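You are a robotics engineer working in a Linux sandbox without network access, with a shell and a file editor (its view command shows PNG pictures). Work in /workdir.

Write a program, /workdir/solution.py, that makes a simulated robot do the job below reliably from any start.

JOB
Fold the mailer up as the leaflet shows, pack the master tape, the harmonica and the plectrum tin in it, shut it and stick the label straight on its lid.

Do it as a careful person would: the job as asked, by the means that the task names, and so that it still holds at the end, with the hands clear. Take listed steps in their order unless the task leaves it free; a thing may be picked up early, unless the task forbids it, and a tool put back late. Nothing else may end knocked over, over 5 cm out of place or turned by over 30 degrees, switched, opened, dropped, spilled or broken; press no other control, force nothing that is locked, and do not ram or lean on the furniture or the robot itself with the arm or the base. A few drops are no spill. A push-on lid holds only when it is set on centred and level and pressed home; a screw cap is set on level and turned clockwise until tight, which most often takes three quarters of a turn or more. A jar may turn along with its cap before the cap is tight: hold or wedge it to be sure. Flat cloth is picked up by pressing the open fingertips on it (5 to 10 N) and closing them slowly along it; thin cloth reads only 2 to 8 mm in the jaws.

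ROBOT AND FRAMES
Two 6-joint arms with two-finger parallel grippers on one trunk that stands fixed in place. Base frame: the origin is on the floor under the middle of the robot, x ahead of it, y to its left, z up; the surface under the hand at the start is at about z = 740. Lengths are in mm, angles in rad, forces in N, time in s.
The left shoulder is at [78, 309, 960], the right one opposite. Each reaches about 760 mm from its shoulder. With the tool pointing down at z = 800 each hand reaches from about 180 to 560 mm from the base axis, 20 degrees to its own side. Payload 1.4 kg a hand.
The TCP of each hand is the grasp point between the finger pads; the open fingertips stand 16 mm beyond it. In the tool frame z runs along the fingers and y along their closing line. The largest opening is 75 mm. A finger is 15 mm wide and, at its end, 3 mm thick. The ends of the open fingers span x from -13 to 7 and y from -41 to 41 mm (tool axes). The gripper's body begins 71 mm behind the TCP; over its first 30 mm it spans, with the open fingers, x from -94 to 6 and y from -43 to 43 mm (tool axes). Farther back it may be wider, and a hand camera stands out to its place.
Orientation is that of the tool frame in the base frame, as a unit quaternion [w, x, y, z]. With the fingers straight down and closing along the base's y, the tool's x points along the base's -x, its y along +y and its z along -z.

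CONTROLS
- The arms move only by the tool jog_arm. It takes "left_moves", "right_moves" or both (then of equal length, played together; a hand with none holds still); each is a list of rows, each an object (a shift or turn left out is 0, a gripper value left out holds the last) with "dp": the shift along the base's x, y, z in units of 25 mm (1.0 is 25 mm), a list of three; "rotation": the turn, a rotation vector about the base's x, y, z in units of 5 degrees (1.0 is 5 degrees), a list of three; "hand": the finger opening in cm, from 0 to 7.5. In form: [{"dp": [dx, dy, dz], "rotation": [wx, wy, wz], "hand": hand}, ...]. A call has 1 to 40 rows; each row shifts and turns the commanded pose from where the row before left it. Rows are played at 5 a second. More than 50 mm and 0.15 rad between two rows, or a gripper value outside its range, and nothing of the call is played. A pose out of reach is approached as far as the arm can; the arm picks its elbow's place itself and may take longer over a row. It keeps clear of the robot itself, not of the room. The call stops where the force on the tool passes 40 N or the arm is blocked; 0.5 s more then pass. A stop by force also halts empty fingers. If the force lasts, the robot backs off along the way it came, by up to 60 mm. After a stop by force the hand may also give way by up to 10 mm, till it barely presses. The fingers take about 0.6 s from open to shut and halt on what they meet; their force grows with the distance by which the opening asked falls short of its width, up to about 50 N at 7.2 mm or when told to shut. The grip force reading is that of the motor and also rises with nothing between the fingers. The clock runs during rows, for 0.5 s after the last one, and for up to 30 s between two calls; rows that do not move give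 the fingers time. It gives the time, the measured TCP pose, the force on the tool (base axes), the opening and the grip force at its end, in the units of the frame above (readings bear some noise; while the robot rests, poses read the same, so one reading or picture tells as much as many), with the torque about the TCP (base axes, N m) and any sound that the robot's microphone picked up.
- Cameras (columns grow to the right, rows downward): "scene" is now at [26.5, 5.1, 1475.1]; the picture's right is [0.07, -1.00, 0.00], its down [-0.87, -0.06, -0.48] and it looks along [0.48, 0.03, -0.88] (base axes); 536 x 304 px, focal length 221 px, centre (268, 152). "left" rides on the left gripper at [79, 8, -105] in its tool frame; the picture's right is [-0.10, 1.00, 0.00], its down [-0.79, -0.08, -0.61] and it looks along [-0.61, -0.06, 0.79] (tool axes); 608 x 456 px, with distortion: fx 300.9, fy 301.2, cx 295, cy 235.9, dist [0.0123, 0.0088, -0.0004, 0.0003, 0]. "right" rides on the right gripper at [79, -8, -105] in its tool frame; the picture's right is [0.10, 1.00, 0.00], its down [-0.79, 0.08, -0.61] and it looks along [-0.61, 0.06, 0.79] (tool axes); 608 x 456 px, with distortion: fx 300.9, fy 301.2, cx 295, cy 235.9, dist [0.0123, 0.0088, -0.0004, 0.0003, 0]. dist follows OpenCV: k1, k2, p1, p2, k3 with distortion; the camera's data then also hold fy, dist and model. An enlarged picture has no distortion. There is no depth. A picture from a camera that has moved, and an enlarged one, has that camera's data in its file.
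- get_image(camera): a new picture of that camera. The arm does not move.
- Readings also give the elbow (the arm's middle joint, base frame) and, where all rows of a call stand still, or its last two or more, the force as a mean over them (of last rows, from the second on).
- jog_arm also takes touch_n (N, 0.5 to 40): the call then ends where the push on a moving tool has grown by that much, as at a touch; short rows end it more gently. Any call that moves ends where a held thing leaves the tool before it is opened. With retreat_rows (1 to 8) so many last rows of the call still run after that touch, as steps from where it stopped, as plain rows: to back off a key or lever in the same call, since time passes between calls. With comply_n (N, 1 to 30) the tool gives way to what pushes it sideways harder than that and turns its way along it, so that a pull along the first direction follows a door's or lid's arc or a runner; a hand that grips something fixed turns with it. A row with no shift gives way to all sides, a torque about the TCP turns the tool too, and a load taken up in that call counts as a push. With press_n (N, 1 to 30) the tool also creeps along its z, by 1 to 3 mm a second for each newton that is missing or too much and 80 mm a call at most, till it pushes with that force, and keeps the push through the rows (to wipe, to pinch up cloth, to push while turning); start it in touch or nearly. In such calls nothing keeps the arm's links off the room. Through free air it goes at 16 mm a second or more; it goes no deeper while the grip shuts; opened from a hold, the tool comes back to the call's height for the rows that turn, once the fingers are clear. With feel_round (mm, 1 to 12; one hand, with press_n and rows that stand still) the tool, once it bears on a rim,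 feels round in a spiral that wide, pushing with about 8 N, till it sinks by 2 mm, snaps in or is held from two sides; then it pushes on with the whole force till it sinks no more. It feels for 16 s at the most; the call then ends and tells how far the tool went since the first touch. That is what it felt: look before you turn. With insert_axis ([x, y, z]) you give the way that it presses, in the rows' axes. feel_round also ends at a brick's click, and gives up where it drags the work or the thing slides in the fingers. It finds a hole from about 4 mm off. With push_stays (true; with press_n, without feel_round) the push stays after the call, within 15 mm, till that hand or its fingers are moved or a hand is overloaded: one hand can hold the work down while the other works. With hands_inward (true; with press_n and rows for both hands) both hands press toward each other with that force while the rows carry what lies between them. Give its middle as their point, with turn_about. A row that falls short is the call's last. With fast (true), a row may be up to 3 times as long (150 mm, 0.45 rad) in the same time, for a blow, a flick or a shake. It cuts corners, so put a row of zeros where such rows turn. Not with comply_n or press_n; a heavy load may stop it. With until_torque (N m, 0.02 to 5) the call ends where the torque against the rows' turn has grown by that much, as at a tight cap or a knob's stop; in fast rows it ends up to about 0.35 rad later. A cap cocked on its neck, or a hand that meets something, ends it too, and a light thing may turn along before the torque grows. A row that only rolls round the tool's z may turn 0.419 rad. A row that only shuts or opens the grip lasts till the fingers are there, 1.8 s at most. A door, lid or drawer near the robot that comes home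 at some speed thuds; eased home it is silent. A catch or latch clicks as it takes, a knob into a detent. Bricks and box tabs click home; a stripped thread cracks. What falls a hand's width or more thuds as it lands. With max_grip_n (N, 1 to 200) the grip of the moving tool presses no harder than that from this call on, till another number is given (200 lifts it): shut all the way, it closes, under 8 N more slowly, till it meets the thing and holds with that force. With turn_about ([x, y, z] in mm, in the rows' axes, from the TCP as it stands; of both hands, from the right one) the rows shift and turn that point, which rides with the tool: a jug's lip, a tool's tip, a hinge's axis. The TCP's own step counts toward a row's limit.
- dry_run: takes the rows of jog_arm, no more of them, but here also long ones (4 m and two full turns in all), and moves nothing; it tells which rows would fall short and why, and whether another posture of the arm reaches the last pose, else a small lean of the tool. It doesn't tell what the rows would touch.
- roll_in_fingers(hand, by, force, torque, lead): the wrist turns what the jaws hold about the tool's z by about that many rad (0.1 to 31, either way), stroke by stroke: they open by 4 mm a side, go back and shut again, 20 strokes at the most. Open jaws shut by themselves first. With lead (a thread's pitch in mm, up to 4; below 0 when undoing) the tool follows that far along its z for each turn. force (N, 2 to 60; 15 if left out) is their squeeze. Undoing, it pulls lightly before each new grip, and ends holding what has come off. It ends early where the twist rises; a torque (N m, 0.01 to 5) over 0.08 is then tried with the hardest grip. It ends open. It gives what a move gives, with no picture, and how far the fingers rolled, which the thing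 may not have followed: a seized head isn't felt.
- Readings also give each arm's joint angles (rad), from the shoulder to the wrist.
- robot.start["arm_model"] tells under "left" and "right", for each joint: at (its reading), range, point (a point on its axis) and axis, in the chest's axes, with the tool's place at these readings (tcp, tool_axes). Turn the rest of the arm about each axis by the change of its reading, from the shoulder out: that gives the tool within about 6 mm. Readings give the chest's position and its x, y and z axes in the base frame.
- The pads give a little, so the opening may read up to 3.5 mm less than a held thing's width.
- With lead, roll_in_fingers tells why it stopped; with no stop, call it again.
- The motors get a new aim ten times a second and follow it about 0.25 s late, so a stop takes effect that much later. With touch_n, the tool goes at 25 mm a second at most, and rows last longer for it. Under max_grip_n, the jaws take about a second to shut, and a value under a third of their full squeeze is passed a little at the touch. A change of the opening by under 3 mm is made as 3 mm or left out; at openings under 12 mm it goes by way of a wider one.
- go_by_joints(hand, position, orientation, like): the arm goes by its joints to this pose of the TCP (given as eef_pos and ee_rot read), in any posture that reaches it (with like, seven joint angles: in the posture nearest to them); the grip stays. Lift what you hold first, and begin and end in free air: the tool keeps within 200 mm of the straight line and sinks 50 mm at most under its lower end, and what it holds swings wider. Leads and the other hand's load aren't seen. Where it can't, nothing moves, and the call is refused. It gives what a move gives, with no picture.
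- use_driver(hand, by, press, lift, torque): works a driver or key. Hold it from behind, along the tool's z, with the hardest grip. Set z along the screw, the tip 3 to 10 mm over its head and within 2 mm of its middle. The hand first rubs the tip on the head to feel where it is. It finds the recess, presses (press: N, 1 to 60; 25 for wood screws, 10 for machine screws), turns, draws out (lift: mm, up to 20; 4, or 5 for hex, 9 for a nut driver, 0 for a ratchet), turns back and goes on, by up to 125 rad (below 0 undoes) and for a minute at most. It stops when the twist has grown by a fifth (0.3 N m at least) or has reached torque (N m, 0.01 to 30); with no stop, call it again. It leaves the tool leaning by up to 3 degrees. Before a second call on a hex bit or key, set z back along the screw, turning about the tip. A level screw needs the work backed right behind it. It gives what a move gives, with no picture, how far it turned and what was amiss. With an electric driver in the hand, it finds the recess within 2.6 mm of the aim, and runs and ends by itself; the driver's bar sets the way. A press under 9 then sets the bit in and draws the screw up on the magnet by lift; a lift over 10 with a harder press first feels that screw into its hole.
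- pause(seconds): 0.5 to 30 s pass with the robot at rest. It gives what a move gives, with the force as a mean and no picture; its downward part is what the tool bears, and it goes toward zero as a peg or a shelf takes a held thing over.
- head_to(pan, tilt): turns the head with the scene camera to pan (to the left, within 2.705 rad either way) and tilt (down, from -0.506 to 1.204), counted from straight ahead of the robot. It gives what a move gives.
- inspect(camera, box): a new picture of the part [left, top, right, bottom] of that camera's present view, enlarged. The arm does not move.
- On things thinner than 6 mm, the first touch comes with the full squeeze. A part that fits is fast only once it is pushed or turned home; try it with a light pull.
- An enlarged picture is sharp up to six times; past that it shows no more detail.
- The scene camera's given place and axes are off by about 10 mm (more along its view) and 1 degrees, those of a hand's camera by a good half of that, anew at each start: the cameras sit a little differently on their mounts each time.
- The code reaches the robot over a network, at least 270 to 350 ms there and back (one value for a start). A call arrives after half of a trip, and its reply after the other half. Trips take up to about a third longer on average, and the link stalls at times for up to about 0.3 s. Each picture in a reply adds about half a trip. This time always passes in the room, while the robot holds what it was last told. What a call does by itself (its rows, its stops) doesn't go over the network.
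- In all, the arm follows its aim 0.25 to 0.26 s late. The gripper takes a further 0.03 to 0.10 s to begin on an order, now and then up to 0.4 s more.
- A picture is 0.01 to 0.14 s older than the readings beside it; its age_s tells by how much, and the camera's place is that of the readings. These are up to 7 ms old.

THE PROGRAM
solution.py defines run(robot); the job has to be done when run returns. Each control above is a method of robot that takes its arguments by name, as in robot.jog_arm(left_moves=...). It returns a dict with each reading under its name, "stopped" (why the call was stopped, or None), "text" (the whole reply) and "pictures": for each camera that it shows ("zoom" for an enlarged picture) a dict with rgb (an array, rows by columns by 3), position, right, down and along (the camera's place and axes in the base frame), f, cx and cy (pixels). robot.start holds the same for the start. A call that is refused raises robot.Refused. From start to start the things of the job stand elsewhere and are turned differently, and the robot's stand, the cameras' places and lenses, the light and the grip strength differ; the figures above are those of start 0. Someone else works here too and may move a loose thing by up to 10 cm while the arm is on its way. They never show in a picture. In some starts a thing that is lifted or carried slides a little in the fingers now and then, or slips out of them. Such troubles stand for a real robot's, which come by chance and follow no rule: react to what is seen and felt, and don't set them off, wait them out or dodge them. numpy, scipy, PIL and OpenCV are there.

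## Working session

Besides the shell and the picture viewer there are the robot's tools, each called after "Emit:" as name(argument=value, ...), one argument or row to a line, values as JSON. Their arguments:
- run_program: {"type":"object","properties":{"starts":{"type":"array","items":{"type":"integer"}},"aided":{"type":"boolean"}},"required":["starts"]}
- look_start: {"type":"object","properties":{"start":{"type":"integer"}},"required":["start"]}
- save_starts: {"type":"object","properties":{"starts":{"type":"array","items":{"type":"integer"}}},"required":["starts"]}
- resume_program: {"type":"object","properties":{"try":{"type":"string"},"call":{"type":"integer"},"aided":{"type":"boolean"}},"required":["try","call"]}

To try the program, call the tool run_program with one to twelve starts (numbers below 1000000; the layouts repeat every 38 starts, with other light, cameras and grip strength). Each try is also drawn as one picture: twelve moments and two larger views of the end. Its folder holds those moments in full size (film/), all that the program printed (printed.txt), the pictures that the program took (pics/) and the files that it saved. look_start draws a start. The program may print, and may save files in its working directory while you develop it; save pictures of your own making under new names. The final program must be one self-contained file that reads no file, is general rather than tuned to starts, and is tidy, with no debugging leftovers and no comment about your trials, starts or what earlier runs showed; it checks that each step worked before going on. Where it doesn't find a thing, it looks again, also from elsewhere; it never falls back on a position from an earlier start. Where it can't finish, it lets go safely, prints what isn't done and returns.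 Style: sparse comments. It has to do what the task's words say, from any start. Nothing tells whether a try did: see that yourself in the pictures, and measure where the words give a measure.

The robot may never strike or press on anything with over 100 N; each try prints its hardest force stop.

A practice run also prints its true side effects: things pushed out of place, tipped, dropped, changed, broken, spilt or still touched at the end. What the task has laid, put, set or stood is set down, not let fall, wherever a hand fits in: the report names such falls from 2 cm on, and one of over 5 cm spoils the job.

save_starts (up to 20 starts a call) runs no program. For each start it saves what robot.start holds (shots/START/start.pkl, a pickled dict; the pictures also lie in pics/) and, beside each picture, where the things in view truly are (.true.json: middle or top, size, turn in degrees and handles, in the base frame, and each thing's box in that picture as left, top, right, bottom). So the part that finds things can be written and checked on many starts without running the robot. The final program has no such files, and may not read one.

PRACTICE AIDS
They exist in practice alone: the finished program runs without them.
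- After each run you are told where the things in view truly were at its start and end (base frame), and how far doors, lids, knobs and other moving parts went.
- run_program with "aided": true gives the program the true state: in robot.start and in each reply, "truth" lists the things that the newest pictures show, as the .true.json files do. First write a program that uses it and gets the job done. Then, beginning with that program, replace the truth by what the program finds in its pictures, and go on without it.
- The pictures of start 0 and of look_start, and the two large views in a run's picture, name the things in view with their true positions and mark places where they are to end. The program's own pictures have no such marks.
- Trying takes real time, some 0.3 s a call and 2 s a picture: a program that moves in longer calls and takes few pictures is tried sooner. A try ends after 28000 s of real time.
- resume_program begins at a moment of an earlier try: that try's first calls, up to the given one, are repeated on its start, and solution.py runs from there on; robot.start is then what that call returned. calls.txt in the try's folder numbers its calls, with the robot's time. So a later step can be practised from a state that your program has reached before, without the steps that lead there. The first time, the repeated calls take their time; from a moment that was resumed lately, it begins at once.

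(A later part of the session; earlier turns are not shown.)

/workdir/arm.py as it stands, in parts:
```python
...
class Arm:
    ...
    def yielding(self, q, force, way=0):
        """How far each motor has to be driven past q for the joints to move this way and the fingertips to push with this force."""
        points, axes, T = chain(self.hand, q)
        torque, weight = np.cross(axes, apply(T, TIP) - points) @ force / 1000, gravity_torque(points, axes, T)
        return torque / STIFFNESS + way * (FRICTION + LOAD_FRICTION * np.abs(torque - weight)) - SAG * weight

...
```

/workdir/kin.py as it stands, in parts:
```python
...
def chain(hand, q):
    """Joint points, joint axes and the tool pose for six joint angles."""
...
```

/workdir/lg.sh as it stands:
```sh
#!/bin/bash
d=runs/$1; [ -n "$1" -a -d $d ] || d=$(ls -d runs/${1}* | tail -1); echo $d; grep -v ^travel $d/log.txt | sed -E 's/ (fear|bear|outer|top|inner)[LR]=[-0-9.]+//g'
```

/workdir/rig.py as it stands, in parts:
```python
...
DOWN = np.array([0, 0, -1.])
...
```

```bash
cd /workdir; ./lg.sh 067_start2 | grep -v '^sight' | cut -c1-200
```

```text
runs/067_start2
== look_round
head [-3.4 12.8 -0.7 -0.2  0.1 -2.3  0.6  0.2 -0.2] 449 454
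table [ 180. -520.] [980. 730.] leaflet 650.0
find tray [ 405.5 -294.2  748. ] 80.66 0.7 0.99 [None, None]
find label [417.7 457.4 815. ] 83.84 0.88 1.0 [[425.0, 464.0, 815.0], -97.0]
fingers left [-4.3  0.   1.8  0.2 -0.1  0.4] 39 40
arm left 9 13.66 [-12.3   1.9  -2.1   0.3  -0.4   0.8   0.2  -0.5  -1.   -2.6  -0.8   0.2  -4.6   0.6   1.6   0.3   0.1   0.3]
locate [407.7  25.6] -124.67 {} moved [-0.1  0.2 -0. ] sd [1.8 1.7 0.2] 407 408
   truth [410.0, 28.0, 741.0] -125.0 
fingers right [-1.4 -0.8  6.4  0.1 -0.1 -0.3] 35 40
arm right 9 15.57 [ 1.6 -2.3 -4.  -0.1 -0.2  0.5 -0.  -0.9 -0.8  1.   0.2  0.1 -2.2 -0.6  5.8  0.1  0.2 -0.1]
locate [407.8  25.6] -124.67 {} moved [-0.  0. -0.] sd [1.8 1.7 0.2] 407 409
   truth [410.0, 28.0, 741.0] -125.0 
CHECKPOINT look_round call 53 t 99.5
== back_wall
place 595 [408. 131.] 179.0 room 25
spots 6 8 [-85 -85   2] [ 35 160   2] 103.77 20.58 238.06
locate [408.7  26.2] -124.66 {} moved [-1.   0.4  0. ] sd [1.1 1.  0.2] 648 657
   truth [410.0, 28.0, 741.0] -125.0 
locate [406.2  99.7] -161.11 {} moved [1.4 9.1 5.8] sd [1.3 1.1 0.2] 877 889
   truth [410.0, 102.0, 742.0] -162.0 wingR=0.2 tuck=0.5
spots 4 4 [-85 -85   2] [ 80 185   2] 145.62 14.42 267.08
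locate [407.9  99.5] -161.1 {} moved [-1.5  0.8  0. ] sd [1.  1.  0.2] 633 648
   truth [410.0, 102.0, 742.0] -162.0 wingR=0.2 tuck=0.5
locate [409.  129.8] 178.74 {} moved [-1.   1.2 -0.3] sd [1.3 1.1 0.1] 891 900
   truth [413.0, 132.0, 742.0] 178.0 tuck=0.5
under -2.93 2.75 back=1.5 lid=2.6 tuck=0.4
sweep (63, 200, 5, 72, 15, 1) back=55.7 wingL=0.4 lid=12.1 tuck=4.0
sweep (141, 60, 5, 42, 15, 10) back=140.8 wingL=0.4 lid=-8.6
sweep (40, 140, 5, 55, 15, 0) back=81.5 wingL=0.4 lid=0.3 tuck=-1.2
locate [409.1 129.1] 178.53 {'back': 83, 'lid': -1} moved [-0.   0.7 -0.2] sd [1.4 1.4 0.2 0.8 1.2] 745 825
   truth [413.0, 132.0, 741.0] 178.0 lid=0.3 tuck=-1.2
CHECKPOINT back_wall call 101 t 230.7
== front_wall
place 595 [408.  31.] 179.0 room 25
locate [410.2 128.8] 178.58 {} moved [-1.1  0.2  0. ] sd [1.3 1.2 0.2] 509 583
   truth [413.0, 132.0, 741.0] 178.0 back=81.5 wingL=0.4 lid=0.3
locate [412.3  26.3] 179.61 {} moved [-4.4  4.6  0.6] sd [1.6 1.4 0.2] 549 700
   truth [415.0, 29.0, 741.0] 179.0 tuck=-1.2
rocked back=66.0 wingL=0.4 lid=-0.2 tuck=-1.2
held back=65.7 front=18.5 lid=-0.2
  TIGHT 126 hands 27 joint margins [34.8 70.5]
sweep (141, 56, -22, 55, 0, 10) back=65.7 front=141.9 lid=-0.2
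sweep (60, 130, -22, 25, 0, 0) back=65.7 front=84.5 lid=-0.2
locate [413.8  24.2] 178.56 {'back': 79, 'lid': -2, 'front': 86} moved [-1.4  2.1 -1.1] sd [1.8 1.5 0.2 2.6 3.8 0.8] 465 647
   truth [416.0, 26.0, 741.0] 178.0 back=65.7 front=84.5 wingL=0.4 lid=-0.2 tuck=-1.1
CHECKPOINT front_wall call 134 t 322.8
== right_wall
place 595 [430.  57.] -96.0 room 24.89
pinch 2.4 back=65.8 front=86.5 lid=-0.2
locate [429.5  58.9] -96.6 {'back': 69, 'lid': -2, 'front': 85} moved [-1.8 -0.7 -0.6] sd [1.3 1.3 0.2 1.1 1.7 4.8] 706 752
   truth [432.0, 61.0, 741.0] -97.0 front=84.6
ear back=66.9 front=74.1
ear back=66.9 front=74.1
ear back=55.0 front=74.1
ear back=59.6 front=74.1
straight back=92.4 front=74.1
straight back=81.8 front=74.1 lid=-0.4
  TIGHT 163 hands 29 joint margins [48.3 64.4]
sweep (94, 55, 58, 26, 15, 2.5) back=81.6 front=92.4 wingL=0.3 lid=-0.4
sweep (65, 90, 58, 30, 15, 0) back=81.6 front=84.8 wingL=0.3 lid=-0.4
under -2.23 2.75 back=81.6 front=84.8
sweep (90, 121, -14, 54, 25, 1) back=81.5 front=84.8
squeezed 8.8 back=82.5 front=84.6
latch 9.4 0 back=82.6 front=84.5
CHECKPOINT right_wall call 181 t 474.7
== left_wall
place 595 [418. -33.] -92.0 room 25
locate [420.8 -29.1] -93.07 {} moved [-4.   2.7 -1.1] sd [1.8 1.9 0.3] 190 313
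   truth [424.0, -27.0, 743.0] -93.0 back=83.1 front=84.5 lid=-0.4
ear back=83.2 front=84.4
ear back=83.2 front=84.4
ear back=83.2 front=84.4
ear back=83.2 front=84.4
under -2.34 -2.45 back=83.2 front=84.3
  TEXT 200 heard: click, click
sweep (90, 121, 14, 54, 25, 1) back=85.9 front=84.3 wingL=0.3
squeezed 19.6
  TEXT 207 heard: click, click
latch 9.4 2
locate [420.9 -30.5] -93.49 {'lid': 1} moved [ 1.4  0.1 -0.4] sd [1.4 1.5 0.3 0.3] 527 609
   truth [424.0, -28.0, 741.0] -94.0 wingL=0.3
CHECKPOINT left_wall call 219 t 574.8
== pack_things
find tray [ 405.3 -294.1  748. ] 80.62 0.66 0.93 [None, None]
find master tape [ 492.2 -308.5  752. ] 83.87 0.61 1.0 [[493.0, -308.0, 752.0], 83.0]
reach master tape 25
item master tape [ 492.4 -311.   752. ] 83.52 0.6 1.0 [2.5 0.4] [493.0, -308.0, 752.0]
at item 226 r tip [ 488.2 -306.7  748. ] err [-4.7  0.3 -0.3] lag [ 0.4  1.6 -0.1 -0.6 -0.9  0.6] F [ 0.  -0.5  0.8] open 74.5
grip 57.4
locate [421.  -29.3] -93.54 {} moved [-1.2  0.1 -0. ] sd [1.7 1.9 0.4] 162 221
   truth [424.0, -28.0, 741.0] -94.0 back=89.0 front=89.0 lid=-0.5
down 234 r tip [427.2 -30.3 747.7] err [-0.9 -0.5  1.3] lag [-0.4  1.3  0.7 -1.3  0.7  0.5] F [ 0.  -0.2  0.5] open 57.4
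{'name': 'master tape', 'centre': [426.0, -29.0, 752.0], 'size': [80.0, 58.0, 16.0], 'yaw': -4.0, 'tilt': 1, 'foot_top_z': [743.0, 760.0], 'n': 234}
in box [ 4.2 37.9 11. ] -151.72 0.17 0.33 {'name': 'master tape', 'centre': [426.0, -29.0, 751.0], 'size': [80.0, 58.0, 16.0], 'yaw': -4.0, 'tilt': 0, 'foot_top_z': [743.0, 759.0], 'n': 237}
find tray [ 405.4 -294.3  748. ] 80.57 0.79 0.93 [None, None]
find harmonica [ 398.8 -293.4  752. ] 78.17 0.87 0.6 [[398.0, -292.0, 753.0], 76.0]
reach harmonica 25
item harmonica [ 401.2 -290.8  752. ] 76.48 0.86 0.97 [3.5 1.7] [398.0, -292.0, 753.0]
at item 244 r tip [ 401.2 -286.1  746.6] err [-1.1  0.   0.8] lag [ 0.4  1.1  0.5 -0.9  0.2  0.6] F [-0.4 -0.5  1. ] open 52.8
grip 26.6
locate [420.9 -29.7] -93.48 {} moved [ 0.4 -0.1  0.1] sd [1.8 1.9 0.4] 131 197
   truth [424.0, -28.0, 741.0] -94.0 back=89.1 front=89.1 lid=-0.5
down 251 r tip [424.1 -25.5 764.3] err [-2.7 -0.2  0.3] lag [-0.5  1.2  0.7 -1.4  0.7 -0.3] F [-0.9 -0.2  1.2] open 26.6
{'name': 'harmonica', 'centre': [423.0, -31.0, 771.0], 'size': [100.0, 27.0, 18.0], 'yaw': 87.0, 'tilt': 15, 'foot_top_z': [759.0, 784.0], 'n': 251}
in box [ 5.6  0.9 28. ] 179.46 0.59 0.63 {'name': 'harmonica', 'centre': [424.0, -31.0, 768.0], 'size': [100.0, 27.0, 18.0], 'yaw': 87.0, 'tilt': 0, 'foot_top_z': [759.0, 777.0], 'n': 254}
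find tray [ 405.5 -294.1  748. ] 80.62 0.87 0.91 [None, None]
find plectrum tin [ 313.1 -279.6  752. ] 87.12 0.74 0.98 [[313.0, -277.0, 752.0], 86.0]
reach plectrum tin 25
item plectrum tin [ 315.6 -278.2  752. ] 86.39 0.74 1.0 [2.8 0.7] [313.0, -277.0, 752.0]
at item 261 r tip [ 316.1 -273.7  748.7] err [0.3 0.4 0.3] lag [ 0.2  0.7  0.8 -0.9 -1.   0.6] F [ 0.  -1.5  1.1] open 71.8
grip 45.5
locate [421.  -29.2] -93.52 {} moved [-0.5  0.1 -0. ] sd [1.7 1.9 0.4] 166 222
   truth [424.0, -28.0, 741.0] -94.0 back=89.1 front=89.2 lid=-0.5
down 268 r tip [426.3 -29.4 780.2] err [-1.8  0.3 -0.1] lag [-0.4  1.4  0.2 -0.5 -0.5  0.1] F [0.  0.9 0.7] open 45.5
{'name': 'plectrum tin', 'centre': [421.0, -27.0, 785.0], 'size': [60.0, 46.0, 16.0], 'yaw': -3.0, 'tilt': 1, 'foot_top_z': [777.0, 793.0], 'n': 268}
in box [ -2.8 -22.   45. ] 92.42 0.56 0.3 {'name': 'plectrum tin', 'centre': [421.0, -27.0, 785.0], 'size': [60.0, 46.0, 16.0], 'yaw': -3.0, 'tilt': 0, 'foot_top_z': [777.0, 793.0], 'n': 271}
locate [421.3 -30. ] -93.58 {'lid': 2} moved [ 0.8  0.3 -0.1] sd [1.4 1.5 0.3 0.3] 636 717
   truth [424.0, -28.0, 741.0] -94.0 wingL=0.3
CHECKPOINT pack_things call 276 t 701.8
== close
lid pinch 2.4 back=89.5 front=89.4 wingL=1.0 lid=0.7 tuck=-0.9
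tuck back=89.7 wingL=1.2 lid=1.8 tuck=108.6
tuck back=89.7 front=89.4 wingL=0.8 lid=0.7 tuck=62.0
wing wingL=0.3 wingR=169.4 tuck=62.0
wing back=89.9 wingL=0.3 wingR=98.7 tuck=62.0
front pinch 2.4 front=87.8 wingL=0.6 tuck=62.0
wing front=87.4 wingL=158.1 lid=-9.1 tuck=61.9
wing front=87.9 wingL=92.0 lid=-9.1 wingR=98.6 tuck=61.9
locate [420.2 -35.4] -93.97 {'lid': 0, 'tuck': 61} moved [ 5.4 -0.7 -0.4] sd [1.5 1.5 0.3 0.4 7.1] 423 517
   truth [424.0, -33.0, 741.0] -95.0 wingR=98.6 tuck=61.9
top back=89.2 front=89.3 lid=-1.1 wingR=98.6 tuck=61.9
lead [-1.9 -0.9 -1.6] [0. 0. 0.] back=89.3 front=89.4 lid=-1.1 wingR=98.6 tuck=61.9
lead [ 1.1  1.1 -0.4] [-0.1 -0.1 -0.1] back=89.3 front=89.4 wingL=92.0 lid=-0.4 wingR=98.6 tuck=62.0
lead [ 0.4  0.9 -0.6] [ 0.  -0.  -0.2] front=89.4 wingL=92.0 lid=5.0 wingR=98.6 tuck=68.7
lead [-0.5  0.7  0.8] [ 0.   0.  -0.2] front=89.4 wingL=92.0 lid=7.5 wingR=98.6 tuck=85.1
lead [-0.9  0.9  1.8] [-0.   0.1 -0.1] front=89.4 wingL=92.0 lid=6.7 wingR=98.6 tuck=97.3
lead [-1.2  0.7 -2.3] [-0.2  0.3  0.2] front=89.4 wingL=92.0 lid=6.1 wingR=98.6 tuck=101.1
lead [-0.1 -3.6  4. ] [-0.2  0.3 -0. ] front=89.4 wingL=92.0 lid=9.0 wingR=98.6 tuck=112.9
lead [-0.7 -3.3 -1.7] [-0.3  0.1  0.3] front=89.4 wingL=92.0 lid=14.4 wingR=98.6 tuck=110.5
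lead [-1.2 -1.7 -1.6] [-0.2 -0.3 -0. ] front=89.4 wingL=92.0 lid=22.7 wingR=98.6 tuck=113.0
lead [ 2.8 -0.6 -0.2] [-0.2 -0.6 -0.3] front=89.4 wingL=91.9 lid=35.7 wingR=98.5 tuck=109.8
lead [2.3 0.2 1.7] [ 0.  -0.8 -0.5] wingL=91.9 lid=42.3 wingR=98.5 tuck=112.7
lead [ 0.   0.4 -0. ] [ 0.1 -0.7 -0.4] front=89.4 wingL=91.9 lid=47.6 wingR=98.5 tuck=114.5
lead [-0.6  0.9 -3.6] [ 0.1 -0.6 -0.3] front=89.5 wingL=91.9 lid=51.8 wingR=98.5 tuck=114.5
lead [ 0.1  2.  -1.5] [ 0.3 -0.8 -0.8] front=89.5 wingL=91.9 lid=60.8 wingR=98.5 tuck=114.4
lead [-0.9  2.2 -2.6] [ 0.3 -0.7 -0.9] front=89.5 wingL=91.9 lid=64.6 wingR=98.5 tuck=114.5
STOPPED 326 stopped in row 5 (left hand): the held thing left the tool; the commanded pose is now the measured one
[-0.8  3.  -5. ] front=89.5 wingL=91.9 lid=74.1 wingR=98.5 tuck=102.1
[ 0.6  4.5 -7. ] front=89.5 wingL=91.9 lid=82.7 wingR=98.5 tuck=96.2
[ 4.9  5.1 -5.4] front=89.2 wingL=91.9 lid=91.3 wingR=98.4 tuck=88.3
front=89.3 lid=91.3 wingR=98.4 tuck=88.3
back=91.1 front=89.3 lid=91.3 wingR=98.4 tuck=88.3
locate [420.1 -35.4] -94.14 {'lid': 90} moved [-0.  -0.1 -0.2] sd [1.4 1.6 0.4 8. ] 379 568
   truth [424.0, -33.0, 741.0] -95.0 front=89.3 wingR=98.4
CHECKPOINT close call 339 t 860.7
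== stick_label
find label [417.8 457.4 815. ] 83.74 0.98 1.0 [[425.0, 464.0, 815.0], -97.0]
label plan [-0.1  1.   0. ] -1.0 (25, 25) 13.69
held label [-9.9 -1.5 -1.5] -0.03 1.0 [421.5 -51.5 860.3] -94.87 {'name': 'label', 'centre': [426.0, -50.0, 859.0], 'size': [64.0, 90.0, 0.0], 'yaw': -95.0, 'tilt': 33, 'foot_top_z': [836.0, 883.0], '
held label [ 0.4 -0.5 -1.5] -0.17 1.0 [425.  -58.6 862.4] -94.54 {'name': 'label', 'centre': [429.0, -57.0, 860.0], 'size': [64.0, 90.0, 0.0], 'yaw': -95.0, 'tilt': 33, 'foot_top_z': [837.0, 884.0], '
label [21.5 -0.5 72. ] 179.77 0.73 1.0
CHECKPOINT stick_label call 377 t 951.3
```

```bash
cd /workdir; python3 - <<'EOF'
import pickle
from dev2 import *
for s in (0,9,12,20,21,26):
    rec=pickle.load(open(f'runs/067_start{s}/rec.pkl','rb')); r=[x for x in rec if x['n']==60][0]
    d,e=pickle.load(open(f'runs/067_start{s}/cp_look_round.pkl','rb'))
    o=[]
    for a,x in zip(d['arms'],r['arms']):
        q=x['q']; y=a.yielding(q,11*DOWN); o.append((np.round(gap(chain(a.hand,q+y)[2],chain(a.hand,q)[2])),np.degrees(y)))
    print(s,r['reply']['stopped'][:40],*o)
for s in (2,5):
    rec=pickle.load(open(f'runs/067_start{s}/rec.pkl','rb'))
    for r in rec:
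        for h,x in zip(HANDS,r['arms']):
            g=gap(x['cmd'],chain(h,x['q'])[2])
            if g[0]>86: print(s,r['n'],np.round(g),np.degrees(x['lag']))
EOF
./lg.sh 067_start5 | grep -v '^sight' | sed -n '/== back_wall/,$p' | cut -c1-170
```

```text
0 stopped in row 7 (right hand): the arm w (array([46., 10.]), array([ 0. ,  2.3,  1.2,  4.4,  7.3, -2. ])) (array([111.,  18.]), array([ 0. ,  4.4,  2.7, 10.5,  2.8, -1.9]))
9 stopped in row 7 (right hand): the arm w (array([36.,  9.]), array([ 0. ,  1.9,  0.9,  1.5,  7.9, -2. ])) (array([122.,  19.]), array([ 0. ,  4.8,  2.9, 11.1,  2.4, -2. ]))
12 stopped in row 7 (right hand): the arm w (array([85., 16.]), array([ 0. ,  3.3,  2.1, 10.2,  3.7, -2. ])) (array([106.,  17.]), array([ 0. ,  4.3,  2.6, 10.2,  3. , -1.8]))
20 stopped in row 7 (left hand): the arm wa (array([110.,  18.]), array([ 0. ,  4.3,  2.7, 10.5,  2.4, -1.9])) (array([42.,  9.]), array([ 0. ,  2.3,  1.1,  2.3,  7.8, -1.8]))
21 stopped in row 7 (right hand): the arm w (array([47., 10.]), array([ 0. ,  2.4,  1.3,  4.5,  7.2, -2. ])) (array([122.,  19.]), array([ 0. ,  4.7,  2.9, 11.4,  2.3, -2. ]))
26 stopped in row 7 (right hand): the arm w (array([34.,  8.]), array([ 0. ,  2. ,  0.8, -0.2,  7.9, -1.9])) (array([122.,  19.]), array([ 0. ,  4.7,  2.9, 11.1,  2.6, -2. ]))
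2 60 [88. 15.] [ 0.4  4.3  1.6  9.1  3.1 -1.4]
2 61 [87. 16.] [ 1.8  2.6  3.1 11.  -0.1 -2.7]
2 178 [94. 16.] [-0.6  6.4  2.8  5.6 -5.1 -0.5]
2 207 [98. 17.] [-0.4  5.9  3.1  7.2 -2.9 -0. ]
5 74 [99. 15.] [-0.1  5.   2.1  8.   2.5 -1.2]
5 75 [94. 18.] [-0.5  2.9  3.4 12.4  4.1 -3.5]
5 236 [97. 16.] [-0.5  6.   3.3  6.3 -4.6 -0.5]
5 266 [93. 16.] [-0.4  6.   3.   6.3 -3.1 -0.4]
== back_wall
place 595 [393.  71.] 179.0 room 25
spots 6 17 [ 80 185   2] [-190    0    2] 25.6 14.49 272.18
locate [509.1 -21.4] 40.43 {} moved [1.3 0.1 0. ] sd [1.  1.  0.1] 809 822
   truth [508.0, -2.0, 741.0] 41.0 
locate [500.5  13.7] 82.13 {} moved [-4.1 -0.9 -7.2] sd [1.2 1.2 0.1] 883 899
   truth [501.0, 33.0, 742.0] 83.0 wingL=0.2 wingR=0.3 tuck=0.2
spots 6 12 [ 85 -85   2] [-80 185   2] 90.71 16.27 126.46
locate [502.9  14.2] 82.21 {} moved [ 0.8 -2.3  0.1] sd [1.1 1.1 0.2] 549 564
   truth [501.0, 33.0, 742.0] 83.0 wingL=0.2 tuck=0.2
locate [465.   55.6] 127.86 {} moved [-1.9 -3.7 -2.7] sd [1.2 1.1 0.1] 946 954
   truth [465.0, 75.0, 742.0] 128.0 wingR=0.3 tuck=0.3
spots 6 7 [ 85 -85   2] [-80 185   2] 42.39 78.06 291.0
locate [466.9  56. ] 128.0 {} moved [-0.8 -1.7  0.1] sd [1.  1.  0.1] 623 636
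   truth [465.0, 75.0, 742.0] 128.0 tuck=0.3
locate [413.9  75.3] 169.7 {} moved [-9.  -5.3 -2. ] sd [1.3 1.1 0.1] 884 899
   truth [413.0, 95.0, 742.0] 170.0 wingR=0.3 tuck=0.3
spots 3 3 [ 85 -85   2] [-30 255   2] 19.5 99.0 341.96
locate [415.6  75.5] 169.76 {} moved [-1.6 -0.5  0.1] sd [1.1 1.  0.1] 737 745
   truth [413.0, 95.0, 742.0] 170.0 wingR=0.3 tuck=0.3
locate [398.5  70.9] 178.62 {} moved [-5.5 -0.  -0.4] sd [1.3 1.1 0.2] 889 906
   truth [398.0, 91.0, 742.0] 179.0 wingR=0.3
under -4.47 -23.22 lid=0.3 wingR=0.3
under -4.49 -22.96 lid=0.2 wingR=0.3
under -4.36 -22.85 wingR=0.3 tuck=0.8
under -4.45 -22.88 wingR=0.3 tuck=0.7
under -4.07 3.15 back=2.0 lid=3.6 wingR=0.3 tuck=0.3
sweep (63, 200, 5, 72, 15, 1) back=55.3 lid=11.8 wingR=0.3 tuck=4.0
sweep (141, 60, 5, 42, 15, 10) back=139.7 lid=-7.3 wingR=0.3
sweep (40, 140, 5, 55, 15, 0) back=80.6 lid=0.2 wingR=0.3 tuck=-1.2
locate [397.9  71.5] 178.69 {'back': 83, 'lid': -2} moved [ 0.7 -0.5  0.1] sd [1.4 1.3 0.2 1.  1.5] 671 706
   truth [398.0, 91.0, 741.0] 179.0 lid=0.2 wingR=0.3 tuck=-1.2
CHECKPOINT back_wall call 149 t 340.6
== front_wall
place 595 [408.  31.] 179.0 room 25
place 1 [397.9  71.5] 178.69 room 7.75
locate [398.5  70.8] 178.82 {} moved [-0.7  0.6  0.1] sd [1.3 1.2 0.2] 389 448
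   truth [398.0, 91.0, 741.0] 179.0 back=80.6 lid=0.2 wingR=0.3
locate [413.4  30.8] 178.56 {} moved [-5.4  0.1 -0.4] sd [1.6 1.4 0.2] 556 692
   truth [414.0, 50.0, 741.0] 179.0 back=77.5 lid=0.2 wingR=0.3 tuck=-1.2
rocked back=65.6 wingR=0.3 tuck=-1.2
held back=65.2 front=17.7 wingR=0.3
  TIGHT 174 hands 24 joint margins [33.8 66.8]
sweep (141, 56, -22, 55, 0, 10) back=65.2 front=140.8
sweep (60, 130, -22, 25, 0, 0) back=65.2 front=83.9 wingR=0.3
locate [413.4  27.9] 177.76 {'back': 79, 'lid': -3, 'front': 86} moved [-0.1  2.9 -0.8] sd [1.7 1.5 0.2 2.6 3.8 0.8] 476 644
   truth [415.0, 47.0, 741.0] 178.0 front=83.9 wingR=0.3 tuck=-1.2
CHECKPOINT front_wall call 182 t 432.7
== right_wall
place 595 [430.  37.] -91.0 room 25
pinch 2.5 back=65.2 front=86.7 wingR=0.3
locate [427.7  37.6] -91.39 {'back': 70, 'lid': -2, 'front': 85} moved [-0.6 -2.3 -0.4] sd [1.3 1.3 0.2 1.  1.6 5. ] 711 735
   truth [427.0, 57.0, 741.0] -91.0 front=83.9
ear back=67.7 front=70.3
ear back=67.7 front=70.3
ear back=55.0 front=70.3 wingR=0.3
ear back=58.9 front=70.3
straight back=91.6 front=70.3 wingR=0.3
straight back=80.7 front=70.3 lid=-1.4 wingR=0.3
  TIGHT 211 hands 26 joint margins [54.6 59.7]
sweep (94, 55, 58, 26, 15, 2.5) back=80.5 front=92.4 lid=-1.4
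sweep (65, 90, 58, 30, 15, 0) back=80.5 front=84.1 lid=-1.4
under -2.49 -23.44 back=80.4 front=84.1
under -3.14 -22.52 back=80.4 front=84.1
under -3.27 1.21 back=80.3 front=84.1
sweep (90, 121, -14, 54, 25, 1) back=78.2 front=84.1
squeezed 8.2 back=80.0 front=84.0
latch 9.0 0 back=81.1 front=83.9
CHECKPOINT right_wall call 239 t 603.8
== left_wall
place 595 [403. -53.] -92.0 room 24.55
locate [403.2 -52.7] -92.03 {} moved [-0.3  0.2 -0. ] sd [1.8 1.8 0.2] 191 316
   truth [404.0, -34.0, 742.0] -91.0 back=81.7 front=83.9 lid=-1.2 wingR=0.2
ear back=81.7 front=83.9
ear back=81.7 front=83.9
ear back=81.7 front=83.8
ear back=81.7 front=83.8
under -1.85 3.22 back=81.7 front=83.8 wingR=0.2
sweep (90, 121, 14, 54, 25, 1) back=81.7 front=83.8 wingR=0.2
STOPPED 259 stopped in row 23 (left hand): the held thing left the tool; the commanded pose is now the measured one
squeezed 8.5
latch 9.2 0
locate [403.5 -53.7] -92.08 {'lid': -3} moved [ 1.   0.4 -0. ] sd [4.1 6.8 2.5 5.6] 5 733
locate [ 256.  -203.7] -112.31 {'lid': -6} moved [-0.2  3.  -0.3] sd [1.9 2.  0.9 0.8] 36 712
STOPPED 286 stopped in row 9 (right hand): the held thing left the tool; the commanded pose is now the measured one
locate [ 251.8 -202.8] -153.45 {'lid': -2} moved [ 1.2 -0.6 -1.4] sd [3.9 4.2 1.4 1.3] 13 619
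FAILED the mailer could not be made out ['left_wall:100', 'locate:137']
back=82.2 front=83.8 lid=-1.5 wingR=-0.8
```

```bash
cd /workdir; ls; wc -l *.py
```

```text
__pycache__
an1.pkl
an1.py
an10.py
an11.py
an12.py
an2.py
an3.py
an4.py
an5.py
an6.py
an7.py
an8.py
an9.py
arm.py
bak1
bak2
c1.py
c2.py
c3.py
c4.py
c5.py
cal.py
check.py
dev.py
dev2.py
devrun.py
draw.py
ed.py
ends.sh
f1.py
f2.py
f3.py
fake.py
foot.py
geo.py
job.py
kin.py
label.py
layouts.py
lg.sh
lid.py
model.py
mont.py
o1.txt
o2.txt
opt.py
p1.py
p2.py
p3.py
p4.py
p5.py
pack.py
pics
plan.py
r1.py
recs.py
rect.py
rig.py
room.py
rr.py
runs
see.py
shots
solution.py
start0
start21.py
sv.py
t1.py
t2.py
t3.py
t4.py
t5.py
t6.py
t7.py
task.py
tv.py
view
    20 an1.py
    33 an10.py
    17 an11.py
    19 an12.py
    25 an2.py
    14 an3.py
    12 an4.py
    11 an5.py
    10 an6.py
    11 an7.py
    12 an8.py
    24 an9.py
   156 arm.py
    18 c1.py
    23 c2.py
    24 c3.py
     9 c4.py
     8 c5.py
   168 cal.py
    63 check.py
    68 dev.py
    63 dev2.py
    19 devrun.py
     7 draw.py
     4 ed.py
    41 f1.py
    19 f2.py
    17 f3.py
    50 fake.py
    54 foot.py
    27 geo.py
   157 job.py
    95 kin.py
    81 label.py
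    26 layouts.py
   128 lid.py
   216 model.py
    19 mont.py
    16 opt.py
    25 p1.py
     7 p2.py
    12 p3.py
    13 p4.py
    18 p5.py
   117 pack.py
   177 plan.py
    10 r1.py
     6 recs.py
    23 rect.py
   221 rig.py
    95 room.py
     6 rr.py
    65 see.py
     4 solution.py
     6 start21.py
    10 sv.py
    18 t1.py
    25 t2.py
    11 t3.py
    11 t4.py
     8 t5.py
    15 t6.py
    15 t7.py
   213 task.py
     7 tv.py
  2922 total
```

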